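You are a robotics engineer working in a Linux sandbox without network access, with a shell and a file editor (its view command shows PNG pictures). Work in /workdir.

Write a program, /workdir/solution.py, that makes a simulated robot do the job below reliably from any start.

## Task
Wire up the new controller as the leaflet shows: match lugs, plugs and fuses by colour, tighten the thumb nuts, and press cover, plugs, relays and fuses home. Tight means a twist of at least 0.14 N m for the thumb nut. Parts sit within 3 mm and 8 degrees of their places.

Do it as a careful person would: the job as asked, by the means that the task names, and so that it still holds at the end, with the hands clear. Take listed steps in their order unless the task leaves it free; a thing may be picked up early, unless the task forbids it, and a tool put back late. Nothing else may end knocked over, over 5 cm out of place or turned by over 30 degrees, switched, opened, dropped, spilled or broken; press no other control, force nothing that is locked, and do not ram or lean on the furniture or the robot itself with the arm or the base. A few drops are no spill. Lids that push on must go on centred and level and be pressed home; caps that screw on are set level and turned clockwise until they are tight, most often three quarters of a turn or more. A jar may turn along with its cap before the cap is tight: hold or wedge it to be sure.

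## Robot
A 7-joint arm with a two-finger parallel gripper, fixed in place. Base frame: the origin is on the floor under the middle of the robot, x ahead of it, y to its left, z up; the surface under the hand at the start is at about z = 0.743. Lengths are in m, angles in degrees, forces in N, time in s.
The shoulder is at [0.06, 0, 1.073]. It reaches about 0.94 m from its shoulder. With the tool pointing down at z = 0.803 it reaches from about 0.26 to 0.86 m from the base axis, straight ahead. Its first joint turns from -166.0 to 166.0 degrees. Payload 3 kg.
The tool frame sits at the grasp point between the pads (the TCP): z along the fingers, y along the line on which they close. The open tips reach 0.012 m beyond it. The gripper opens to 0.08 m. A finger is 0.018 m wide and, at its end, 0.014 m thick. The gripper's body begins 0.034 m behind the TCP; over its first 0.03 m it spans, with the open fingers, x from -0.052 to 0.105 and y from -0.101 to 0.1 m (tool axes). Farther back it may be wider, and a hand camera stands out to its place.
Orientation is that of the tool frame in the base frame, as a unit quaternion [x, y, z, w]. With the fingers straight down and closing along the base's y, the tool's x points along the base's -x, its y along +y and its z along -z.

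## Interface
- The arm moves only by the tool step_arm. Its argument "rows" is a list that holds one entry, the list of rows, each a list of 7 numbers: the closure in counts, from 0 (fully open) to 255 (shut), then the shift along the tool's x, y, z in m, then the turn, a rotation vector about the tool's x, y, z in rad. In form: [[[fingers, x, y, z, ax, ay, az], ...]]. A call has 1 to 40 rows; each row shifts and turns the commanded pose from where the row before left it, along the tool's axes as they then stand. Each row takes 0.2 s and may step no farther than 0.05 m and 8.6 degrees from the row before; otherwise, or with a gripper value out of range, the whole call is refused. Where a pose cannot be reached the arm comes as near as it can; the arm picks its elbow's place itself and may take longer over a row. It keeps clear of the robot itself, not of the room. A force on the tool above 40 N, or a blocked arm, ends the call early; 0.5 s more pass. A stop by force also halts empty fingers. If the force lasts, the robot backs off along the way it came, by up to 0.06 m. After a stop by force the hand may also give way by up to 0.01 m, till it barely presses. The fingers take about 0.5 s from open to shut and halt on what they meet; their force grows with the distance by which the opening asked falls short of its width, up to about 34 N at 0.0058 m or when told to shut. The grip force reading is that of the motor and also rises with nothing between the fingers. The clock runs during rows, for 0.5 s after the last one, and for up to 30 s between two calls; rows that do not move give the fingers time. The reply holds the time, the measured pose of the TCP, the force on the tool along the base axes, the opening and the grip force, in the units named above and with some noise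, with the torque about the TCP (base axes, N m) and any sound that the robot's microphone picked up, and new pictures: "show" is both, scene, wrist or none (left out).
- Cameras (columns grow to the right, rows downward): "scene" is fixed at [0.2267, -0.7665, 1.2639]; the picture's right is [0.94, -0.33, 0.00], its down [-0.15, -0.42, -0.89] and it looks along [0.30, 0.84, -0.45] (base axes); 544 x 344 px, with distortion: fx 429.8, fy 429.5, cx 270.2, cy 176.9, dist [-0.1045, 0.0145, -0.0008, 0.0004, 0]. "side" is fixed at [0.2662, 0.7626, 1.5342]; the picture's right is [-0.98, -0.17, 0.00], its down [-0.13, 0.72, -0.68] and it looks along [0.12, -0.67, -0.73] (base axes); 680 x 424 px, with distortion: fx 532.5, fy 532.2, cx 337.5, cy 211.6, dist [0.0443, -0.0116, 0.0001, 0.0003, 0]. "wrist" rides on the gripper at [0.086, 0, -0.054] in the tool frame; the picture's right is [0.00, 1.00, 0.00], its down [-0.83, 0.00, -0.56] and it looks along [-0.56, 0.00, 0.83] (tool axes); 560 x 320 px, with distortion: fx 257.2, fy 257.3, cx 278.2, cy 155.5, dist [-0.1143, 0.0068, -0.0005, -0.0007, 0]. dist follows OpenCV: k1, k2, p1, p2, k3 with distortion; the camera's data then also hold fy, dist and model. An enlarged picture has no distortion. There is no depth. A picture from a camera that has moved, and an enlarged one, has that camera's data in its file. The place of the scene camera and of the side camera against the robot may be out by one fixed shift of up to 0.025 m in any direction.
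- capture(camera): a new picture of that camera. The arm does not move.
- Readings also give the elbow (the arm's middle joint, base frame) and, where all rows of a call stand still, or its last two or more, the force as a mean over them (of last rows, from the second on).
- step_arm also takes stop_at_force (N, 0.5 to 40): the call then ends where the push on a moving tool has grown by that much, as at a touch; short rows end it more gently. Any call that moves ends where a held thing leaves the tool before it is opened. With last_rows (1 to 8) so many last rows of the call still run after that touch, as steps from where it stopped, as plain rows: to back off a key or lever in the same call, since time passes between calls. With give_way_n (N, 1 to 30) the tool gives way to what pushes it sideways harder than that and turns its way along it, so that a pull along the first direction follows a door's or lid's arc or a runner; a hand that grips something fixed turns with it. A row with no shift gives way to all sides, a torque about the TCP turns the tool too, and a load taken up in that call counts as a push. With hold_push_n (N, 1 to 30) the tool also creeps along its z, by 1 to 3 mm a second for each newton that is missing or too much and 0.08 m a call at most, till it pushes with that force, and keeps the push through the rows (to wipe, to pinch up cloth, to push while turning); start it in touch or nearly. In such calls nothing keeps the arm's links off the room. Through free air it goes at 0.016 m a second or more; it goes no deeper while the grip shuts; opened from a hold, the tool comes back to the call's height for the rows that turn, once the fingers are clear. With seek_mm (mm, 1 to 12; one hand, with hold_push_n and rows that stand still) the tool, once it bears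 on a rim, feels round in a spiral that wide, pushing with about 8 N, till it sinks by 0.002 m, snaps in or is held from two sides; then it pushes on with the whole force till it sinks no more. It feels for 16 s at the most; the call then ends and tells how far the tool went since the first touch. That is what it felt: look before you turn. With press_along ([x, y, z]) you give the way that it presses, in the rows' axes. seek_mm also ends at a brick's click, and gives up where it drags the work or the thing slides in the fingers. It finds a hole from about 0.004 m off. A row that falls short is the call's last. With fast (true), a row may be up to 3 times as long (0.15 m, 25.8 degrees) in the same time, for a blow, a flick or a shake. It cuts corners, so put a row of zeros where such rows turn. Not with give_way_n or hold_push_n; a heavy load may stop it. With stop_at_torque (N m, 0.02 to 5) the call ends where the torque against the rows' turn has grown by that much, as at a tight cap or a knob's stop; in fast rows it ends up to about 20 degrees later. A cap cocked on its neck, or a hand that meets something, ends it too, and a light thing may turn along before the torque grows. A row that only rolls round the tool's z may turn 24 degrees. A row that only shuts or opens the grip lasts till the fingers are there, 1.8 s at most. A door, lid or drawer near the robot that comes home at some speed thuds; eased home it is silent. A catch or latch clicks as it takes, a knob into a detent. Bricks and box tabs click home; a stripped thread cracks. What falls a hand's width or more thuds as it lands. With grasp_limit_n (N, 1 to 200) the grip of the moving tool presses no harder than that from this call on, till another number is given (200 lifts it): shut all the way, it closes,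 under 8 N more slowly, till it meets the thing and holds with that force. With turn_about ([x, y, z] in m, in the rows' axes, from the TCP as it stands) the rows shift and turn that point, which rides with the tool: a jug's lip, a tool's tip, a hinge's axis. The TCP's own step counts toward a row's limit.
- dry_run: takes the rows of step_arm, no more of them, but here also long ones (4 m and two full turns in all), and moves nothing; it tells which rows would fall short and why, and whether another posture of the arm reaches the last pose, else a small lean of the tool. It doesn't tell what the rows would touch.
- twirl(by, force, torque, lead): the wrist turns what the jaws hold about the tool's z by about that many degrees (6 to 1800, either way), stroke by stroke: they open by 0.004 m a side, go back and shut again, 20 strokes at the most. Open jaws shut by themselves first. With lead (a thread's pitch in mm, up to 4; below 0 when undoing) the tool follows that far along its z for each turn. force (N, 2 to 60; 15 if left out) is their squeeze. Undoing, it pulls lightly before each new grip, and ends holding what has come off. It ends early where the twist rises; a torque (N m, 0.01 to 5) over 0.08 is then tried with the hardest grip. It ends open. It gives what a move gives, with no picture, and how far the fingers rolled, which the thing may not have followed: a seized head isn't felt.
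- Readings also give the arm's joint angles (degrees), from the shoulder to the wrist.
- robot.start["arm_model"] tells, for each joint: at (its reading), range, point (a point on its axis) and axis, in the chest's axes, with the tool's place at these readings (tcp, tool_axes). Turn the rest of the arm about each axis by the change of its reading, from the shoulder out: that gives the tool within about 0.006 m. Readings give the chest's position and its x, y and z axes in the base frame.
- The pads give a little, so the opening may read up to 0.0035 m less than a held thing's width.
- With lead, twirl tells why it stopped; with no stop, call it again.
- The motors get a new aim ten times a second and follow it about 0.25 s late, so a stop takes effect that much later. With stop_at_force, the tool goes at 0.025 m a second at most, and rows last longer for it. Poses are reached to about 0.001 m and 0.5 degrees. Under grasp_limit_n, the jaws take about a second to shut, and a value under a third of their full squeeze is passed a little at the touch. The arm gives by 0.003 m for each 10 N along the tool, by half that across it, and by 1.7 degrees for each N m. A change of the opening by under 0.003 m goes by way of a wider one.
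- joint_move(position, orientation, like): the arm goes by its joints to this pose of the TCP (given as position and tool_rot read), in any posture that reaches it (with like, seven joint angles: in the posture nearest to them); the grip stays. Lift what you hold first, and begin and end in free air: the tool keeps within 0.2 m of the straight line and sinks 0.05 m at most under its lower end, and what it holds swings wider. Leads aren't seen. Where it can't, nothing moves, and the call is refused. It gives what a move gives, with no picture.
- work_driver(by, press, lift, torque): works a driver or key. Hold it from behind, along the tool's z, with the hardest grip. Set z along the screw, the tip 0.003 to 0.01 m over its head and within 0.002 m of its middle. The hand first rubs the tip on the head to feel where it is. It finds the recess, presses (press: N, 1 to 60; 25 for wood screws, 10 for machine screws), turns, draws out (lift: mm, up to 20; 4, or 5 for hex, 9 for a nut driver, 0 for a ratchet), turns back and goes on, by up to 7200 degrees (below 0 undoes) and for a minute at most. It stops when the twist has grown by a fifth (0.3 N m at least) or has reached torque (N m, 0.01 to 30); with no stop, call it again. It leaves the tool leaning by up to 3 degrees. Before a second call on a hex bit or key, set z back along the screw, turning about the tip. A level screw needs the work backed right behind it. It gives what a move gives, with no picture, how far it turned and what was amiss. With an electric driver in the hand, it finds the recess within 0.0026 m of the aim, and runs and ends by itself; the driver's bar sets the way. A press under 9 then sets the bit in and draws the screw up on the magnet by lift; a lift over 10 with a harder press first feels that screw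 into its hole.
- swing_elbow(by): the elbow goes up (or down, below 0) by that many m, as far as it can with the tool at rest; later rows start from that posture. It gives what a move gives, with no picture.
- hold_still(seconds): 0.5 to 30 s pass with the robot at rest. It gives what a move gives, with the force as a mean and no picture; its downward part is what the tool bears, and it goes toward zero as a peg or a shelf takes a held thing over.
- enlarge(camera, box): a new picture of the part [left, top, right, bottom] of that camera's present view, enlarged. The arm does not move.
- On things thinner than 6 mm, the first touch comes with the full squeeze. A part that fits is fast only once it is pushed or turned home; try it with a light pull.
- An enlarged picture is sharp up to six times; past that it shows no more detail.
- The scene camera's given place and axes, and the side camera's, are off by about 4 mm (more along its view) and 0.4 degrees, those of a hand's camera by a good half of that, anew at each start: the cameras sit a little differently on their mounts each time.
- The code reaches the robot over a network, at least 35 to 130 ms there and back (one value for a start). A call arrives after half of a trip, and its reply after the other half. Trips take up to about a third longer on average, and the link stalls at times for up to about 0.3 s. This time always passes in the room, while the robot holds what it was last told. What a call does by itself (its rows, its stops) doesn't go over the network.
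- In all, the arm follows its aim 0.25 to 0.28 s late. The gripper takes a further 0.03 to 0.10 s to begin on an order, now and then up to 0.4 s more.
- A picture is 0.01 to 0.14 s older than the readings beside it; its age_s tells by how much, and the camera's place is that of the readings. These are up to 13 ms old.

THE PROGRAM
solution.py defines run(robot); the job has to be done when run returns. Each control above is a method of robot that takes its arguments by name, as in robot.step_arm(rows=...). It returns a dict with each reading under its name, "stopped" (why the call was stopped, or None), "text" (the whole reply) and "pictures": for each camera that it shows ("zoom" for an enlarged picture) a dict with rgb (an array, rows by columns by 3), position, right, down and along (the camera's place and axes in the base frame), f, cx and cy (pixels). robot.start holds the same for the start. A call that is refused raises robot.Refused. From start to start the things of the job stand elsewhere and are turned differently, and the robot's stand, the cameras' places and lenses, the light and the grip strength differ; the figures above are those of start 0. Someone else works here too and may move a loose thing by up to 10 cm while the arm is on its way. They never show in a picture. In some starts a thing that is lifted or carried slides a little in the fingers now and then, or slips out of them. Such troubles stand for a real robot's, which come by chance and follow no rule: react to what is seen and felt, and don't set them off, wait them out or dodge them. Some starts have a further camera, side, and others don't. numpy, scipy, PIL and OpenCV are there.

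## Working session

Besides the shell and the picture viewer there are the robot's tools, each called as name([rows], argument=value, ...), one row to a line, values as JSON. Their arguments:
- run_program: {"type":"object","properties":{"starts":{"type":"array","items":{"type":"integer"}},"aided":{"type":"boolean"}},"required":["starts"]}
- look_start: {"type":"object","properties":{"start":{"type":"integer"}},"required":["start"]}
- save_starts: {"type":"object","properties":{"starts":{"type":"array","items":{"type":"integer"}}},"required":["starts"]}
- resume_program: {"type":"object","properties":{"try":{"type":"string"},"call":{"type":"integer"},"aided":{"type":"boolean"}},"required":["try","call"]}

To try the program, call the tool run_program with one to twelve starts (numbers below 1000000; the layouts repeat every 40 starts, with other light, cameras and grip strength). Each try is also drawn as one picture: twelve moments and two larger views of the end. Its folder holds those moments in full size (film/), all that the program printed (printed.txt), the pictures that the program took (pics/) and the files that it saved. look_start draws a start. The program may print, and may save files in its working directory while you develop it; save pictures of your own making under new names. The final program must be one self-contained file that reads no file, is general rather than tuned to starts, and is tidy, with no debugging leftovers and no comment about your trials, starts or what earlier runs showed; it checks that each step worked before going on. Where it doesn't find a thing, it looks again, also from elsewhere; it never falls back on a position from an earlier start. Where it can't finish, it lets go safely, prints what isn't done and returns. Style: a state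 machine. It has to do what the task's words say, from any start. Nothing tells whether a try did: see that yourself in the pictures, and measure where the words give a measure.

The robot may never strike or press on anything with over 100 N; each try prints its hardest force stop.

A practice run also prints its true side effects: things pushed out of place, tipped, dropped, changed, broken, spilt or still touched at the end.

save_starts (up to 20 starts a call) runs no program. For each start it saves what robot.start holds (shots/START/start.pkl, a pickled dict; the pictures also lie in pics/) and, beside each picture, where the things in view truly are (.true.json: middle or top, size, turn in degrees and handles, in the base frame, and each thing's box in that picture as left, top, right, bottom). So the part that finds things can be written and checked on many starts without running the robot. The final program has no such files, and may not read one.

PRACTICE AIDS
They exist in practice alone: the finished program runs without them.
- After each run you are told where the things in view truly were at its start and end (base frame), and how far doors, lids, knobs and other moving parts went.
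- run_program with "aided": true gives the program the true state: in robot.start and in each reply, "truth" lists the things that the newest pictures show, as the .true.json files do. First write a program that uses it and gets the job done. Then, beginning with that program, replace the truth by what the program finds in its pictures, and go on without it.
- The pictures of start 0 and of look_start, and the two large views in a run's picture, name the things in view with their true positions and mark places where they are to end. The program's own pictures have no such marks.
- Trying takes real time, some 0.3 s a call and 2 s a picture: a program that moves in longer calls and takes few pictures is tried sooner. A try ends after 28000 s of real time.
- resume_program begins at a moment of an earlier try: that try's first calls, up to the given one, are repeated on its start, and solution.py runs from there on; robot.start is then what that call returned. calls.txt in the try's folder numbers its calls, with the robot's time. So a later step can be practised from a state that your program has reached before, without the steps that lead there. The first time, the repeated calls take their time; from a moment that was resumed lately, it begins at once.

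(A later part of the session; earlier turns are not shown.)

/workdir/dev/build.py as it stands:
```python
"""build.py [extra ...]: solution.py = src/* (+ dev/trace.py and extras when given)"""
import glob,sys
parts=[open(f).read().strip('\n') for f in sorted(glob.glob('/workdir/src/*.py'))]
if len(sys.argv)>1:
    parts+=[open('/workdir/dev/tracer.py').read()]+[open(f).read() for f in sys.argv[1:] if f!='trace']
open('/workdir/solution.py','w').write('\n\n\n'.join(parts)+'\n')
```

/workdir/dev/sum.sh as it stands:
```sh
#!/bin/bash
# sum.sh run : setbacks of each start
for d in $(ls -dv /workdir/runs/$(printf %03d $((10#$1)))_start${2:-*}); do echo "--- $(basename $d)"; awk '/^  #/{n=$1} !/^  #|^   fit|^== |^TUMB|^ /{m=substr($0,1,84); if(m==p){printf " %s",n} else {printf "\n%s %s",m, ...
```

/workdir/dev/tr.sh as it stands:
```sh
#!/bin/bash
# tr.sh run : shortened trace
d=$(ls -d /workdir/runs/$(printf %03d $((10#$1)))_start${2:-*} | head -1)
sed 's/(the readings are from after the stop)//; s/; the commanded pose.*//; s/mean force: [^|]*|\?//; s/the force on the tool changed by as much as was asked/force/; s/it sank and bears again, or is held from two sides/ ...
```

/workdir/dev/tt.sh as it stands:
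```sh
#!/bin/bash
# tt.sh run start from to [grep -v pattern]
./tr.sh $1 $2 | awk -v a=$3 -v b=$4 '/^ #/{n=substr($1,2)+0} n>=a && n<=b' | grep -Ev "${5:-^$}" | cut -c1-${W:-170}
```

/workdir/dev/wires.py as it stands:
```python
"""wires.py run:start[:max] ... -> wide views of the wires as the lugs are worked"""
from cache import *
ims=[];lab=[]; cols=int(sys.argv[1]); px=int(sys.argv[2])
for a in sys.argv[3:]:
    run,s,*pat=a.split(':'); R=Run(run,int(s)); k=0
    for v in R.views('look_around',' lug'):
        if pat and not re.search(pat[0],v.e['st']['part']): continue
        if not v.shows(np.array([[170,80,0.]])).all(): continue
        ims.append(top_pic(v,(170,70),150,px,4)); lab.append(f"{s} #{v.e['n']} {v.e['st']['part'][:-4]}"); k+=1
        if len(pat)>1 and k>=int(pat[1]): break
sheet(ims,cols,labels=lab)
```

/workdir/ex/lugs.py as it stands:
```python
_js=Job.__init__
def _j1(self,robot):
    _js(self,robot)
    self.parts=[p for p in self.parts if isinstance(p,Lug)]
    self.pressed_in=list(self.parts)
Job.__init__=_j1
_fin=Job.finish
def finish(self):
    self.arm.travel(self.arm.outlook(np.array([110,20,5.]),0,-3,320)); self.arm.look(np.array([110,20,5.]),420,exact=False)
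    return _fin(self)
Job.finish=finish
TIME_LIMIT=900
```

resume_program(try="runs/030_start149", call=47)

```text
start 149: the program ran to its end; ended at 91 s after 2 calls; force stops 0; side effects: none; picture: runs/031_start149/film.png
truly, at the start (base frame, m): red power lug middle [0.375, 0.587, 0.749], turned 5.0 degrees; yellow power lug middle [0.336, 0.538, 0.748], turned -38.0 degrees; green power lug middle [0.299, 0.494, 0.748], turned -43.0 degrees; blue power lug middle [0.269, 0.468, 0.748], turned -43.0 degrees; black power lug middle [0.355, 0.369, 0.749], turned 113.0 degrees; thumb nut middle [0.054, 0.398, 0.75], turned 33.0 degrees; thumb nut middle [0.052, 0.457, 0.75], turned -55.0 degrees; thumb nut middle [0.167, 0.333, 0.75], turned -33.0 degrees; thumb nut middle [0.126, 0.356, 0.75], turned -50.0 degrees; thumb nut middle [0.184, 0.274, 0.75], turned 66.0 degrees; terminal cover middle [0.211, 0.658, 0.752], turned -7.0 degrees; white throttle plug middle [0.573, 0.195, 0.749], turned 40.0 degrees; orange hall plug middle [0.616, 0.243, 0.749], turned 41.0 degrees; purple brake plug middle [0.688, 0.259, 0.749], turned 43.0 degrees; power relay middle [0.074, 0.551, 0.754], turned 128.0 degrees; power relay middle [0.16, 0.542, 0.76], turned -106.0 degrees
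truly, at the end (base frame, m): red power lug middle [0.375, 0.587, 0.749], turned 5.0 degrees; yellow power lug middle [0.336, 0.538, 0.748], turned -38.0 degrees; green power lug middle [0.299, 0.495, 0.748], turned -45.0 degrees; blue power lug middle [0.272, 0.47, 0.748], turned -45.0 degrees; black power lug middle [0.317, 0.415, 0.751], turned -109.0 degrees; thumb nut middle [0.054, 0.398, 0.75], turned 33.0 degrees; thumb nut middle [0.052, 0.457, 0.75], turned -55.0 degrees; thumb nut middle [0.167, 0.333, 0.75], turned -33.0 degrees; thumb nut middle [0.126, 0.356, 0.75], turned -50.0 degrees; thumb nut middle [0.184, 0.274, 0.75], turned 66.0 degrees; terminal cover middle [0.211, 0.658, 0.752], turned -7.0 degrees; white throttle plug middle [0.573, 0.195, 0.749], turned 40.0 degrees; orange hall plug middle [0.616, 0.243, 0.749], turned 41.0 degrees; purple brake plug middle [0.688, 0.259, 0.749], turned 43.0 degrees; power relay middle [0.074, 0.551, 0.754], turned 128.0 degrees; power relay middle [0.16, 0.542, 0.76], turned -106.0 degrees
[-81.5, -19.3, 143.9, 139.9, 35.6, 24.8, -70.6]
[-62.  -8. 115. 136.  10.  41.  -7.] 87 None
[ 22.  -0.  30. 135.   0.  45.  -0.] 91 None
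```

```bash
cd /workdir && python dev/build.py ex/lugs.py && rm -rf /tmp/src_032 && cp -r src /tmp/src_032
```

```text
(no output)
```

run_program(starts=[42,47,51,139,153,149,150,155,111,108])

```text
start 42: the program ran to its end; ended at 801 s after 461 calls; force stops 0; side effects: none; picture: runs/032_start42/film.png
truly, at the start (base frame, m): red power lug middle [0.32, 0.511, 0.749], turned -146.0 degrees; yellow power lug middle [0.297, 0.555, 0.748], turned -44.0 degrees; green power lug middle [0.305, 0.466, 0.75], turned 37.0 degrees; blue power lug middle [0.259, 0.481, 0.749], turned -38.0 degrees; black power lug middle [0.247, 0.443, 0.748], turned -45.0 degrees; thumb nut middle [-0.001, 0.486, 0.75], turned 52.0 degrees; thumb nut middle [0.037, 0.455, 0.75], turned -33.0 degrees; thumb nut middle [0.079, 0.423, 0.75], turned -42.0 degrees; thumb nut middle [0.132, 0.379, 0.75], turned 101.0 degrees; thumb nut middle [0.138, 0.298, 0.75], turned 93.0 degrees; terminal cover middle [0.194, 0.646, 0.752], turned 40.0 degrees; white throttle plug middle [0.532, 0.234, 0.749], turned 44.0 degrees; orange hall plug middle [0.599, 0.23, 0.749], turned 52.0 degrees; purple brake plug middle [0.644, 0.292, 0.749], turned 44.0 degrees; power relay middle [0.071, 0.523, 0.765], turned -45.0 degrees; power relay middle [0.111, 0.483, 0.765], turned -45.0 degrees
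truly, at the end (base frame, m): red power lug middle [0.256, 0.373, 0.761], turned 39.0 degrees; yellow power lug middle [0.284, 0.345, 0.761], turned 48.0 degrees; green power lug middle [0.295, 0.459, 0.74], turned 36.0 degrees; blue power lug middle [0.343, 0.284, 0.762], turned 46.0 degrees; black power lug middle [0.373, 0.254, 0.763], turned 44.0 degrees; thumb nut middle [-0.001, 0.486, 0.75], turned 52.0 degrees; thumb nut middle [0.037, 0.455, 0.75], turned -33.0 degrees; thumb nut middle [0.079, 0.423, 0.75], turned -42.0 degrees; thumb nut middle [0.132, 0.379, 0.75], turned 101.0 degrees; thumb nut middle [0.138, 0.298, 0.75], turned 93.0 degrees; terminal cover middle [0.194, 0.646, 0.752], turned 40.0 degrees; white throttle plug middle [0.557, 0.22, 0.749], turned 21.0 degrees; orange hall plug middle [0.599, 0.23, 0.749], turned 52.0 degrees; purple brake plug middle [0.644, 0.292, 0.749], turned 44.0 degrees; power relay middle [0.071, 0.523, 0.765], turned -45.0 degrees; power relay middle [0.111, 0.483, 0.765], turned -45.0 degrees

start 47: the program ran to its end; ended at 446 s after 261 calls; force stops 2, the hardest at 40 N; side effects: none; picture: runs/032_start47/film.png
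truly, at the start (base frame, m): red power lug middle [0.416, 0.468, 0.748], turned 61.0 degrees; yellow power lug middle [0.396, 0.417, 0.749], turned -17.0 degrees; green power lug middle [0.333, 0.47, 0.748], turned -49.0 degrees; blue power lug middle [0.364, 0.322, 0.748], turned -52.0 degrees; black power lug middle [0.407, 0.328, 0.749], turned 48.0 degrees; thumb nut middle [0.071, 0.398, 0.75], turned -53.0 degrees; thumb nut middle [0.109, 0.354, 0.75], turned -43.0 degrees; thumb nut middle [0.145, 0.385, 0.75], turned 66.0 degrees; thumb nut middle [0.137, 0.328, 0.75], turned -51.0 degrees; thumb nut middle [0.217, 0.258, 0.75], turned 119.0 degrees; terminal cover middle [0.33, 0.696, 0.752], turned 71.0 degrees; white throttle plug middle [0.634, 0.126, 0.749], turned 48.0 degrees; orange hall plug middle [0.669, 0.162, 0.749], turned 43.0 degrees; purple brake plug middle [0.701, 0.236, 0.749], turned 41.0 degrees; power relay middle [0.188, 0.51, 0.76], turned -93.0 degrees; power relay middle [0.182, 0.412, 0.765], turned -45.0 degrees
truly, at the end (base frame, m): red power lug middle [0.322, 0.306, 0.762], turned 61.0 degrees; yellow power lug middle [0.354, 0.275, 0.761], turned 51.0 degrees; green power lug middle [0.381, 0.247, 0.763], turned 61.0 degrees; blue power lug middle [0.429, 0.243, 0.749], turned -38.0 degrees; black power lug middle [0.441, 0.187, 0.763], turned 56.0 degrees; thumb nut middle [0.071, 0.398, 0.75], turned -53.0 degrees; thumb nut middle [0.109, 0.354, 0.75], turned -43.0 degrees; thumb nut middle [0.145, 0.385, 0.75], turned 66.0 degrees; thumb nut middle [0.137, 0.328, 0.75], turned -51.0 degrees; thumb nut middle [0.217, 0.258, 0.75], turned 119.0 degrees; terminal cover middle [0.33, 0.696, 0.752], turned 71.0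 degrees; white throttle plug middle [0.634, 0.126, 0.749], turned 48.0 degrees; orange hall plug middle [0.669, 0.162, 0.749], turned 43.0 degrees; purple brake plug middle [0.701, 0.236, 0.749], turned 41.0 degrees; power relay middle [0.188, 0.51, 0.76], turned -93.0 degrees; power relay middle [0.182, 0.412, 0.765], turned -45.0 degrees

start 51: the program ran to its end; ended at 722 s after 398 calls; force stops 1, the hardest at 40 N; side effects: none; picture: runs/032_start51/film.png
truly, at the start (base frame, m): red power lug middle [0.406, 0.603, 0.749], turned 120.0 degrees; yellow power lug middle [0.331, 0.605, 0.748], turned -46.0 degrees; green power lug middle [0.318, 0.561, 0.748], turned -44.0 degrees; blue power lug middle [0.285, 0.506, 0.748], turned -50.0 degrees; black power lug middle [0.351, 0.457, 0.748], turned 107.0 degrees; thumb nut middle [0.054, 0.53, 0.75], turned -150.0 degrees; thumb nut middle [0.078, 0.49, 0.75], turned -25.0 degrees; thumb nut middle [0.112, 0.465, 0.75], turned -45.0 degrees; thumb nut middle [0.15, 0.424, 0.75], turned 69.0 degrees; thumb nut middle [0.164, 0.373, 0.75], turned -87.0 degrees; terminal cover middle [0.22, 0.67, 0.752], turned 58.0 degrees; white throttle plug middle [0.578, 0.255, 0.749], turned 38.0 degrees; orange hall plug middle [0.621, 0.284, 0.749], turned 42.0 degrees; purple brake plug middle [0.654, 0.327, 0.749], turned 40.0 degrees; power relay middle [0.106, 0.559, 0.765], turned -45.0 degrees; power relay middle [0.146, 0.518, 0.765], turned -45.0 degrees
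truly, at the end (base frame, m): red power lug middle [0.289, 0.411, 0.762], turned 52.0 degrees; yellow power lug middle [0.317, 0.381, 0.764], turned 53.0 degrees; green power lug middle [0.347, 0.351, 0.761], turned 52.0 degrees; blue power lug middle [0.377, 0.321, 0.763], turned 51.0 degrees; black power lug middle [0.409, 0.291, 0.763], turned 47.0 degrees; thumb nut middle [0.054, 0.53, 0.75], turned -150.0 degrees; thumb nut middle [0.078, 0.49, 0.75], turned -25.0 degrees; thumb nut middle [0.112, 0.465, 0.75], turned -45.0 degrees; thumb nut middle [0.15, 0.424, 0.75], turned 69.0 degrees; thumb nut middle [0.164, 0.373, 0.75], turned -87.0 degrees; terminal cover middle [0.22, 0.67, 0.752], turned 58.0 degrees; white throttle plug middle [0.586, 0.249, 0.749], turned 31.0 degrees; orange hall plug middle [0.62, 0.284, 0.749], turned 43.0 degrees; purple brake plug middle [0.654, 0.327, 0.749], turned 40.0 degrees; power relay middle [0.106, 0.559, 0.765], turned -45.0 degrees; power relay middle [0.146, 0.518, 0.765], turned -45.0 degrees

start 139: the program ran to its end; ended at 458 s after 251 calls; force stops 0; side effects: none; picture: runs/032_start139/film.png
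truly, at the start (base frame, m): red power lug middle [0.297, 0.518, 0.75], turned -37.0 degrees; yellow power lug middle [0.26, 0.564, 0.749], turned -50.0 degrees; green power lug middle [0.32, 0.472, 0.748], turned -139.0 degrees; blue power lug middle [0.293, 0.421, 0.75], turned 47.0 degrees; black power lug middle [0.26, 0.44, 0.748], turned -42.0 degrees; thumb nut middle [0.002, 0.47, 0.75], turned -30.0 degrees; thumb nut middle [0.04, 0.448, 0.75], turned -46.0 degrees; thumb nut middle [0.081, 0.43, 0.75], turned -56.0 degrees; thumb nut middle [0.113, 0.405, 0.75], turned -45.0 degrees; thumb nut middle [0.125, 0.357, 0.75], turned -34.0 degrees; terminal cover middle [0.182, 0.702, 0.752], turned 44.0 degrees; white throttle plug middle [0.559, 0.241, 0.749], turned 37.0 degrees; orange hall plug middle [0.606, 0.249, 0.749], turned 46.0 degrees; purple brake plug middle [0.659, 0.288, 0.749], turned 47.0 degrees; power relay middle [0.092, 0.587, 0.755], turned -29.0 degrees; power relay middle [0.111, 0.483, 0.765], turned -45.0 degrees
truly, at the end (base frame, m): red power lug middle [0.256, 0.373, 0.761], turned 41.0 degrees; yellow power lug middle [0.281, 0.347, 0.761], turned 60.0 degrees; green power lug middle [0.311, 0.316, 0.764], turned 56.0 degrees; blue power lug middle [0.34, 0.286, 0.761], turned 56.0 degrees; black power lug middle [0.371, 0.256, 0.762], turned 53.0 degrees; thumb nut middle [0.002, 0.47, 0.75], turned -30.0 degrees; thumb nut middle [0.04, 0.448, 0.75], turned -46.0 degrees; thumb nut middle [0.081, 0.43, 0.75], turned -56.0 degrees; thumb nut middle [0.113, 0.405, 0.75], turned -45.0 degrees; thumb nut middle [0.125, 0.357, 0.75], turned -34.0 degrees; terminal cover middle [0.182, 0.702, 0.752], turned 44.0 degrees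; white throttle plug middle [0.568, 0.236, 0.749], turned 20.0 degrees; orange hall plug middle [0.606, 0.249, 0.749], turned 46.0 degrees; purple brake plug middle [0.659, 0.288, 0.749], turned 47.0 degrees; power relay middle [0.092, 0.587, 0.755], turned -29.0 degrees; power relay middle [0.111, 0.483, 0.765], turned -45.0 degrees

start 153: the program ran to its end; ended at 917 s after 524 calls; force stops 8, the hardest at 96 N; side effects: none; picture: runs/032_start153/film.png
truly, at the start (base frame, m): red power lug middle [0.353, 0.55, 0.749], turned -160.0 degrees; yellow power lug middle [0.328, 0.648, 0.748], turned -48.0 degrees; green power lug middle [0.303, 0.557, 0.748], turned -46.0 degrees; blue power lug middle [0.286, 0.525, 0.748], turned -44.0 degrees; black power lug middle [0.284, 0.481, 0.748], turned -46.0 degrees; thumb nut middle [0.036, 0.541, 0.75], turned 49.0 degrees; thumb nut middle [0.098, 0.483, 0.75], turned -145.0 degrees; thumb nut middle [0.076, 0.447, 0.75], turned 161.0 degrees; thumb nut middle [0.162, 0.406, 0.75], turned -35.0 degrees; thumb nut middle [0.111, 0.403, 0.75], turned 51.0 degrees; terminal cover middle [0.237, 0.68, 0.752], turned 43.0 degrees; white throttle plug middle [0.6, 0.251, 0.749], turned 39.0 degrees; orange hall plug middle [0.623, 0.299, 0.749], turned 49.0 degrees; purple brake plug middle [0.669, 0.335, 0.749], turned 48.0 degrees; power relay middle [0.077, 0.593, 0.76], turned -91.0 degrees; power relay middle [0.146, 0.518, 0.765], turned -45.0 degrees
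truly, at the end (base frame, m): red power lug middle [0.343, 0.462, 0.751], turned 52.0 degrees; yellow power lug middle [0.316, 0.381, 0.762], turned 57.0 degrees; green power lug middle [0.348, 0.35, 0.762], turned 49.0 degrees; blue power lug middle [0.377, 0.32, 0.762], turned 50.0 degrees; black power lug middle [0.409, 0.289, 0.763], turned 41.0 degrees; thumb nut middle [0.036, 0.541, 0.75], turned 49.0 degrees; thumb nut middle [0.098, 0.483, 0.75], turned -145.0 degrees; thumb nut middle [0.076, 0.447, 0.75], turned 161.0 degrees; thumb nut middle [0.162, 0.406, 0.75], turned -35.0 degrees; thumb nut middle [0.111, 0.403, 0.75], turned 51.0 degrees; terminal cover middle [0.237, 0.68, 0.752], turned 43.0 degrees; white throttle plug middle [0.607, 0.246, 0.749], turned 26.0 degrees; orange hall plug middle [0.63, 0.298, 0.749], turned 30.0 degrees; purple brake plug middle [0.669, 0.335, 0.749], turned 48.0 degrees; power relay middle [0.077, 0.593, 0.76], turned -91.0 degrees; power relay middle [0.146, 0.518, 0.765], turned -45.0 degrees

start 149: the program ran to its end; ended at 304 s after 162 calls; force stops 0; side effects: none; picture: runs/032_start149/film.png
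truly, at the start (base frame, m): red power lug middle [0.375, 0.587, 0.749], turned 5.0 degrees; yellow power lug middle [0.336, 0.538, 0.748], turned -38.0 degrees; green power lug middle [0.299, 0.494, 0.748], turned -43.0 degrees; blue power lug middle [0.269, 0.468, 0.748], turned -43.0 degrees; black power lug middle [0.355, 0.369, 0.749], turned 113.0 degrees; thumb nut middle [0.054, 0.398, 0.75], turned 33.0 degrees; thumb nut middle [0.052, 0.457, 0.75], turned -55.0 degrees; thumb nut middle [0.167, 0.333, 0.75], turned -33.0 degrees; thumb nut middle [0.126, 0.356, 0.75], turned -50.0 degrees; thumb nut middle [0.184, 0.274, 0.75], turned 66.0 degrees; terminal cover middle [0.211, 0.658, 0.752], turned -7.0 degrees; white throttle plug middle [0.573, 0.195, 0.749], turned 40.0 degrees; orange hall plug middle [0.616, 0.243, 0.749], turned 41.0 degrees; purple brake plug middle [0.688, 0.259, 0.749], turned 43.0 degrees; power relay middle [0.074, 0.551, 0.754], turned 128.0 degrees; power relay middle [0.16, 0.542, 0.76], turned -106.0 degrees
truly, at the end (base frame, m): red power lug middle [0.287, 0.341, 0.761], turned 58.0 degrees; yellow power lug middle [0.315, 0.311, 0.765], turned 61.0 degrees; green power lug middle [0.345, 0.281, 0.762], turned 59.0 degrees; blue power lug middle [0.375, 0.252, 0.763], turned 59.0 degrees; black power lug middle [0.406, 0.223, 0.762], turned 58.0 degrees; thumb nut middle [0.054, 0.398, 0.75], turned 33.0 degrees; thumb nut middle [0.052, 0.457, 0.75], turned -55.0 degrees; thumb nut middle [0.167, 0.333, 0.75], turned -33.0 degrees; thumb nut middle [0.126, 0.356, 0.75], turned -50.0 degrees; thumb nut middle [0.184, 0.274, 0.75], turned 66.0 degrees; terminal cover middle [0.211, 0.658, 0.752], turned -7.0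 degrees; white throttle plug middle [0.585, 0.187, 0.749], turned 31.0 degrees; orange hall plug middle [0.616, 0.243, 0.749], turned 41.0 degrees; purple brake plug middle [0.688, 0.259, 0.749], turned 43.0 degrees; power relay middle [0.074, 0.551, 0.754], turned 128.0 degrees; power relay middle [0.16, 0.542, 0.76], turned -106.0 degrees

start 150: the program ran to its end; ended at 947 s after 489 calls; force stops 2, the hardest at 40 N; side effects: none; picture: runs/032_start150/film.png
truly, at the start (base frame, m): red power lug middle [0.521, 0.528, 0.748], turned 53.0 degrees; yellow power lug middle [0.41, 0.513, 0.748], turned -37.0 degrees; green power lug middle [0.413, 0.448, 0.748], turned -46.0 degrees; blue power lug middle [0.394, 0.398, 0.748], turned -45.0 degrees; black power lug middle [0.448, 0.322, 0.748], turned 160.0 degrees; thumb nut middle [0.171, 0.411, 0.75], turned 47.0 degrees; thumb nut middle [0.137, 0.392, 0.75], turned 40.0 degrees; thumb nut middle [0.192, 0.348, 0.75], turned -60.0 degrees; thumb nut middle [0.25, 0.32, 0.75], turned -55.0 degrees; thumb nut middle [0.319, 0.193, 0.75], turned -110.0 degrees; terminal cover middle [0.348, 0.593, 0.752], turned 46.0 degrees; white throttle plug middle [0.688, 0.171, 0.749], turned 45.0 degrees; orange hall plug middle [0.724, 0.185, 0.749], turned 45.0 degrees; purple brake plug middle [0.777, 0.248, 0.749], turned 48.0 degrees; power relay middle [0.235, 0.494, 0.754], turned -115.0 degrees; power relay middle [0.252, 0.412, 0.765], turned -45.0 degrees
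truly, at the end (base frame, m): red power lug middle [0.394, 0.306, 0.761], turned 57.0 degrees; yellow power lug middle [0.423, 0.276, 0.762], turned 59.0 degrees; green power lug middle [0.452, 0.246, 0.762], turned 58.0 degrees; blue power lug middle [0.481, 0.216, 0.763], turned 58.0 degrees; black power lug middle [0.516, 0.184, 0.763], turned 42.0 degrees; thumb nut middle [0.171, 0.411, 0.75], turned 47.0 degrees; thumb nut middle [0.137, 0.392, 0.75], turned 40.0 degrees; thumb nut middle [0.192, 0.348, 0.75], turned -60.0 degrees; thumb nut middle [0.25, 0.32, 0.75], turned -55.0 degrees; thumb nut middle [0.319, 0.193, 0.75], turned -110.0 degrees; terminal cover middle [0.348, 0.593, 0.752], turned 46.0 degrees; white throttle plug middle [0.69, 0.169, 0.749], turned 43.0 degrees; orange hall plug middle [0.724, 0.185, 0.749], turned 45.0 degrees; purple brake plug middle [0.777, 0.248, 0.749], turned 48.0 degrees; power relay middle [0.235, 0.494, 0.754], turned -115.0 degrees; power relay middle [0.252, 0.412, 0.765], turned -45.0 degrees

start 155: the program ran to its end; ended at 301 s after 146 calls; force stops 0; side effects: none; picture: runs/032_start155/film.png
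truly, at the start (base frame, m): red power lug middle [0.403, 0.58, 0.749], turned 49.0 degrees; yellow power lug middle [0.38, 0.617, 0.749], turned -47.0 degrees; green power lug middle [0.354, 0.58, 0.748], turned -50.0 degrees; blue power lug middle [0.348, 0.536, 0.748], turned -42.0 degrees; black power lug middle [0.38, 0.458, 0.748], turned -49.0 degrees; thumb nut middle [0.123, 0.521, 0.75], turned -49.0 degrees; thumb nut middle [0.154, 0.496, 0.75], turned -23.0 degrees; thumb nut middle [0.167, 0.452, 0.75], turned -55.0 degrees; thumb nut middle [0.206, 0.418, 0.75], turned -42.0 degrees; thumb nut middle [0.244, 0.404, 0.75], turned -45.0 degrees; terminal cover middle [0.314, 0.674, 0.752], turned 47.0 degrees; white throttle plug middle [0.65, 0.295, 0.749], turned 44.0 degrees; orange hall plug middle [0.702, 0.295, 0.749], turned 43.0 degrees; purple brake plug middle [0.746, 0.35, 0.749], turned 39.0 degrees; power relay middle [0.177, 0.559, 0.765], turned -45.0 degrees; power relay middle [0.217, 0.518, 0.765], turned -45.0 degrees
truly, at the end (base frame, m): red power lug middle [0.358, 0.412, 0.762], turned 58.0 degrees; yellow power lug middle [0.385, 0.382, 0.762], turned 62.0 degrees; green power lug middle [0.416, 0.352, 0.762], turned 60.0 degrees; blue power lug middle [0.446, 0.323, 0.763], turned 61.0 degrees; black power lug middle [0.481, 0.287, 0.762], turned 33.0 degrees; thumb nut middle [0.123, 0.521, 0.75], turned -49.0 degrees; thumb nut middle [0.154, 0.496, 0.75], turned -23.0 degrees; thumb nut middle [0.167, 0.452, 0.75], turned -55.0 degrees; thumb nut middle [0.206, 0.418, 0.75], turned -42.0 degrees; thumb nut middle [0.244, 0.404, 0.75], turned -45.0 degrees; terminal cover middle [0.314, 0.674, 0.752], turned 47.0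 degrees; white throttle plug middle [0.671, 0.288, 0.749], turned 34.0 degrees; orange hall plug middle [0.702, 0.295, 0.749], turned 43.0 degrees; purple brake plug middle [0.746, 0.35, 0.749], turned 39.0 degrees; power relay middle [0.177, 0.559, 0.765], turned -45.0 degrees; power relay middle [0.217, 0.518, 0.765], turned -45.0 degrees

start 111: the program ran to its end; ended at 317 s after 176 calls; force stops 0; side effects: none; picture: runs/032_start111/film.png
truly, at the start (base frame, m): red power lug middle [0.505, 0.471, 0.749], turned -150.0 degrees; yellow power lug middle [0.44, 0.508, 0.748], turned -43.0 degrees; green power lug middle [0.436, 0.456, 0.748], turned -47.0 degrees; blue power lug middle [0.427, 0.414, 0.748], turned -50.0 degrees; black power lug middle [0.478, 0.301, 0.749], turned -48.0 degrees; thumb nut middle [0.156, 0.426, 0.75], turned -45.0 degrees; thumb nut middle [0.174, 0.392, 0.75], turned -40.0 degrees; thumb nut middle [0.218, 0.355, 0.75], turned -56.0 degrees; thumb nut middle [0.248, 0.29, 0.75], turned -38.0 degrees; thumb nut middle [0.329, 0.187, 0.75], turned -31.0 degrees; terminal cover middle [0.344, 0.55, 0.752], turned 47.0 degrees; white throttle plug middle [0.706, 0.161, 0.749], turned 42.0 degrees; orange hall plug middle [0.723, 0.202, 0.749], turned 52.0 degrees; purple brake plug middle [0.788, 0.231, 0.749], turned 48.0 degrees; power relay middle [0.212, 0.453, 0.765], turned -45.0 degrees; power relay middle [0.252, 0.412, 0.765], turned -45.0 degrees
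truly, at the end (base frame, m): red power lug middle [0.395, 0.304, 0.761], turned 50.0 degrees; yellow power lug middle [0.425, 0.273, 0.762], turned 45.0 degrees; green power lug middle [0.455, 0.243, 0.761], turned 44.0 degrees; blue power lug middle [0.484, 0.213, 0.763], turned 45.0 degrees; black power lug middle [0.516, 0.182, 0.762], turned 37.0 degrees; thumb nut middle [0.156, 0.426, 0.75], turned -45.0 degrees; thumb nut middle [0.174, 0.392, 0.75], turned -40.0 degrees; thumb nut middle [0.218, 0.355, 0.75], turned -56.0 degrees; thumb nut middle [0.248, 0.29, 0.75], turned -38.0 degrees; thumb nut middle [0.329, 0.187, 0.75], turned -31.0 degrees; terminal cover middle [0.344, 0.55, 0.752], turned 47.0 degrees; white throttle plug middle [0.706, 0.161, 0.749], turned 41.0 degrees; orange hall plug middle [0.723, 0.202, 0.749], turned 51.0 degrees; purple brake plug middle [0.788, 0.231, 0.749], turned 48.0 degrees; power relay middle [0.212, 0.453, 0.765], turned -45.0 degrees; power relay middle [0.252, 0.412, 0.765], turned -45.0 degrees

start 108: the program ran to its end; ended at 284 s after 149 calls; force stops 0; side effects: none; picture: runs/032_start108/film.png
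truly, at the start (base frame, m): red power lug middle [0.524, 0.502, 0.749], turned 55.0 degrees; yellow power lug middle [0.472, 0.538, 0.748], turned -44.0 degrees; green power lug middle [0.426, 0.506, 0.748], turned -50.0 degrees; blue power lug middle [0.429, 0.455, 0.748], turned -47.0 degrees; black power lug middle [0.418, 0.416, 0.748], turned -48.0 degrees; thumb nut middle [0.159, 0.454, 0.75], turned 28.0 degrees; thumb nut middle [0.202, 0.438, 0.75], turned 25.0 degrees; thumb nut middle [0.248, 0.385, 0.75], turned -38.0 degrees; thumb nut middle [0.305, 0.382, 0.75], turned -91.0 degrees; thumb nut middle [0.328, 0.279, 0.75], turned 128.0 degrees; terminal cover middle [0.403, 0.629, 0.752], turned 39.0 degrees; white throttle plug middle [0.714, 0.21, 0.749], turned 38.0 degrees; orange hall plug middle [0.755, 0.226, 0.749], turned 38.0 degrees; purple brake plug middle [0.779, 0.258, 0.749], turned 42.0 degrees; power relay middle [0.247, 0.488, 0.765], turned -45.0 degrees; power relay middle [0.288, 0.448, 0.765], turned -45.0 degrees
truly, at the end (base frame, m): red power lug middle [0.428, 0.342, 0.762], turned 61.0 degrees; yellow power lug middle [0.458, 0.31, 0.761], turned 56.0 degrees; green power lug middle [0.488, 0.28, 0.762], turned 54.0 degrees; blue power lug middle [0.519, 0.25, 0.763], turned 50.0 degrees; black power lug middle [0.549, 0.219, 0.765], turned 46.0 degrees; thumb nut middle [0.159, 0.454, 0.75], turned 28.0 degrees; thumb nut middle [0.202, 0.438, 0.75], turned 25.0 degrees; thumb nut middle [0.248, 0.385, 0.75], turned -38.0 degrees; thumb nut middle [0.305, 0.382, 0.75], turned -91.0 degrees; thumb nut middle [0.328, 0.279, 0.75], turned 128.0 degrees; terminal cover middle [0.403, 0.629, 0.752], turned 39.0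 degrees; white throttle plug middle [0.73, 0.202, 0.749], turned 21.0 degrees; orange hall plug middle [0.755, 0.226, 0.749], turned 37.0 degrees; purple brake plug middle [0.779, 0.258, 0.749], turned 42.0 degrees; power relay middle [0.247, 0.488, 0.765], turned -45.0 degrees; power relay middle [0.288, 0.448, 0.765], turned -45.0 degrees
```

```bash
cd /workdir/dev && ./sum.sh 32 | cut -c1-170 | head -90
```

```text
--- 032_start42
green lug: it is nowhere to be seen #203 #379
SKIPPED green lug #383
yellow lug: the red lug is in the way #386
The controller is wired up. #461
--- 032_start47
black lug: the blue lug is in the way #15
blue lug: the fingers do not hold it as planned #24
black lug: the blue lug is in the way #31
blue lug: there was no room to grip it #41
black lug: the fingers do not hold it as planned #55
black lug: the fingers meet something beside it #107
blue lug: the fingers do not hold it as planned #152
The controller is wired up. #261
--- 032_start51
black lug: stopped in row 1: the force on the tool changed by as much as was asked;  #24
black lug: stopped in row 8: the force on the tool changed by as much as was asked;  #52
black lug: it is not home yet #257
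The controller is wired up. #398
--- 032_start108
The controller is wired up. #149
--- 032_start111
red lug: it is no longer where it was seen #111
The controller is wired up. #176
--- 032_start139
yellow lug: the red lug is in the way #178
The controller is wired up. #251
--- 032_start149
The controller is wired up. #162
--- 032_start150
black lug: there was no room to grip it #22
yellow lug: it is not home yet #258
yellow lug: the fingers do not hold it as planned #263
yellow lug: it is not home yet #271
yellow lug: the fingers do not hold it as planned #278
yellow lug: it is not home yet #286
yellow lug: there was no room to grip it #289
yellow lug: it is no longer where it was seen #315 #372 #430
OUT OF TIME #482
The controller is wired up. #489
--- 032_start153
green lug: the red lug is in the way #54
red lug: the fingers do not hold it as planned #64
green lug: the red lug is in the way #72
red lug: there was no room to grip it #256 #290 #326 #359 #392 #426 #459 #493
OUT OF TIME #517
Not done: red lug. #524
--- 032_start155
yellow lug: the red lug is in the way #74
The controller is wired up. #146
```

```bash
cd /workdir/dev && cat seq.py; W=150 ./tt.sh 32 47 140 185 'view|fit any|fit appr' | head -60
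```

```text
"""seq.py run pattern scale cols start:from:to ... : views whose origin matches"""
from lib import *
import re
ims=[];lab=[]
for a in sys.argv[5:]:
    s,n0,n1=map(int,a.split(':')[:3]); mx=int((a.split(':')+[99])[3])
    for v in [v for v in logviews(f'/workdir/runs/{int(sys.argv[1]):03d}_start{s}') if n0<=v.e['n']<=n1 and re.match(sys.argv[2],v.e['where'])][:mx]:
        ims.append(bgr(v,float(sys.argv[3]))); lab.append(f"{s} #{v.e['n']} {v.e['where'].split('<')[0]}")
sheet(ims,int(sys.argv[4]),labels=lab)
 #140 t228 travel<look_around p[50.4 39.8 236.1] y-0 l3 d[0.7 0.6 -0.1] F[-0.6 -0.1 -0.2] w18.9/0 
 fit lying_pose q0.74 at[52.8 -37.4 5.5] x[-0.14 0.99 0.08] z[0.07 -0.07 1. ]
== plan blue lug (after call 146, cpu 43)
 route cost 20.3 w11/35 y-36 l16 m58 -> [92. -26. 6.] y-0 l-0 m48 coil 80
== approach blue lug (after call 146, cpu 43)
 #147 t244 travel<approach p[53.4 -35.7 70.3] y-36 l16 d[-0.4 0.9 -0.8] F[-0.1 -0. 0.5] w34.6/0 
== pick_up blue lug (after call 148, cpu 43)
 #149 t246 settle<reach_down p[54.1 -36.1 33.6] y-36 l16 d[0.2 0.4 -0.5] F[-0.7 -0.4 0.2] w34.6/0 
 #150 t248 touch<reach_down p[53.5 -36.8 20.9] y-36 l16 d[-0.4 -0.3 -0.2] F[0.1 -0.6 -0.1] w34.6/0 
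 #151 t249 pick_up p[56.6 -37.2 24.2] y-37 l16 d[0. 0. 0.] F[1.9 -0.1 2.4] w15.0/0 stop 1: the force on the tool passed its limit at 40 N 
 #152 t250 pick_up p[55.3 -37.8 52.3] y-37 l16 d[-1.3 -0.7 -1.9] F[0.6 0.3 -0.4] w0.1/30 
blue lug: the fingers do not hold it as planned
== recover blue lug (after call 152, cpu 44)
 #153 t252 let_go<let_go_safely p[55.4 -37.6 52.6] y-37 l16 d[-1.2 -0.5 -1.6] F[0. -0. 0.] w7.9/0 
 #154 t253 let_go<let_go_safely p[55. -38. 84.1] y-37 l16 d[-1.6 -0.9 -0.1] F[0. -0.1 -0.5] w7.9/0 
 #155 t254 let_go_safely<recover p[55.3 -37.8 84.1] y-37 l16 d[-1.3 -0.7 -0.1] F[0. -0.1 0.1] w7.9/0 
 #156 t255 let_go_safely<recover p[55.3 -37.8 84.1] y-37 l16 d[-1.3 -0.7 -0.1] F[0.1 -0.1 -0.1] w60.0/0 
== check blue lug (after call 156, cpu 44)
 fit pose_near_stud q0.44 at[26.5 -36.6 22.2] x[-0.98 -0.2 -0.03] z[-0.06 0.14 0.99]
 fit pose_near_stud q0.46 at[27. -36.7 20.9] x[-0.97 -0.21 -0.09] z[-0.07 -0.13 0.99]
== search green lug (after call 158, cpu 46)
 #159 t261 travel<look_around p[84.9 146. 235. ] y-0 l3 d[0.3 -4. -1.1] F[0.8 0.5 -0.6] w60.0/0 
 fit lying_pose q0.77 at[142.5 193.2 5.6] x[0.02 1. -0.02] z[0.04 0.02 1. ]
== plan green lug (after call 161, cpu 48)
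 route cost 7.7 w11/20 y-91 l-1 m11 -> seat y-0 l0 m43 coil 91
== approach green lug (after call 161, cpu 48)
 #162 t265 travel<unwind p[111.4 136.1 194. ] y9 l0 d[0.6 -2.5 -1.9] F[-0.1 -0. 0.1] w60.0/0 
 #163 t268 unwind<approach p[110.4 138.7 226.4] y9 l0 d[0. 0. 0.] F[-0.7 -0.4 -0.1] w60.0/0 
 #164 t271 travel<approach p[143.4 185.2 63.1] y-91 l1 d[1.1 0.6 -0.9] F[0.6 0.7 0.3] w19.9/0 
== pick_up green lug (after call 165, cpu 48)
 #166 t273 settle<reach_down p[142.3 184.8 29.6] y-91 l1 d[0.2 0.4 -1.1] F[-0.4 -0.1 -1.2] w19.9/0 
 #167 t274 settle<reach_down p[142.1 185. 31.3] y-91 l1 d[0.1 0.6 0.5] F[0.6 0.4 -0.2] w19.9/0 
 #168 t276 touch<reach_down p[142.3 184.7 15.2] y-91 l1 d[0.3 0.2 0.7] F[-0.1 0.1 0.2] w19.9/0 
 #169 t277 pick_up p[142.2 184.6 15.1] y-91 l1 d[0.2 0.1 0.6] F[-0.4 -0.1 -0.1] w11.1/38 
 #170 t279 touch<pick_up p[114. 190.2 18. ] y-91 l1 d[-0.6 -0.4 1.5] F[0.7 0. -0.1] w11.1/38 
 #171 t280 pick_up p[115.6 189.2 50.1] y-91 l1 d[1. -1.3 3.6] F[0. -0.4 -0.6] w11.1/38 
 #172 t289 travel<carry p[36. 0. 46.] y0 l0 d[0.9 0.1 -0.5] F[-0.4 1. -0.1] w11.1/38 
 fit pose_in_hand q0.78 at[26.8 0.2 37.2] x[-1. 0.01 0.04] z[0.04 -0.01 1. ]
== put_in green lug (after call 173, cpu 49)
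 #174 t291 settle<install p[36.9 0.3 38.2] y1 l2 d[1.6 0.4 -1.2] F[-0.6 1.2 0. ] w11.1/39 
 #175 t292 settle<install p[34.7 -0.9 40.2] y1 l2 d[-0.6 -0.9 0.7] F[0.8 0.6 -0.7] w11.1/38 
 #176 t293 settle<install p[34.7 -0.7 40.1] y1 l2 d[-0.5 -0.7 0.7] F[-0.1 -0.6 -0.5] w11.1/38 
 #177 t307 press<seek p[36.2 2.1 27.6] y4 l2 d[0. 0. 0.] F[0.1 -0.2 4.1] w11.1/38 went: [-0.0004, 0.0028, -0.0005] | stop 8: sank
 #178 t308 let_go<install p[36.2 2.1 27.4] y4 l2 d[0. 0. -0.2] F[0. 0.3 0.2] w19.1/1 
 #179 t310 let_go<install p[37.2 2.2 57.8] y4 l2 d[1. 0.1 0.2] F[0.6 0. -0.1] w19.1/0 
== check green lug (after call 179, cpu 49)
 fit pose_near_stud q0.82 at[27. 7.2 19.4] x[-0.96 -0.26 0.05] z[-0.03 0.28 0.96]
== search yellow lug (after call 181, cpu 50)
 #182 t314 travel<look_around p[83.5 148.9 236.9] y-0 l3 d[-1. -1.1 0.8] F[-0.9 -0.2 0.7] w19.1/0 
 #185 t315 look<identify p[83.7 148.6 236.8] y-0 l3 d[-0.9 -1.4 0.7] F[0.2 -0.1 0. ] w19.1/0 
```

```bash
cd /workdir/dev && python wires.py 4 390 '32:42:(green):1' '32:47:(black|blue):7' '32:153:(green|yellow|red):8'
```

```text
(no output)
```

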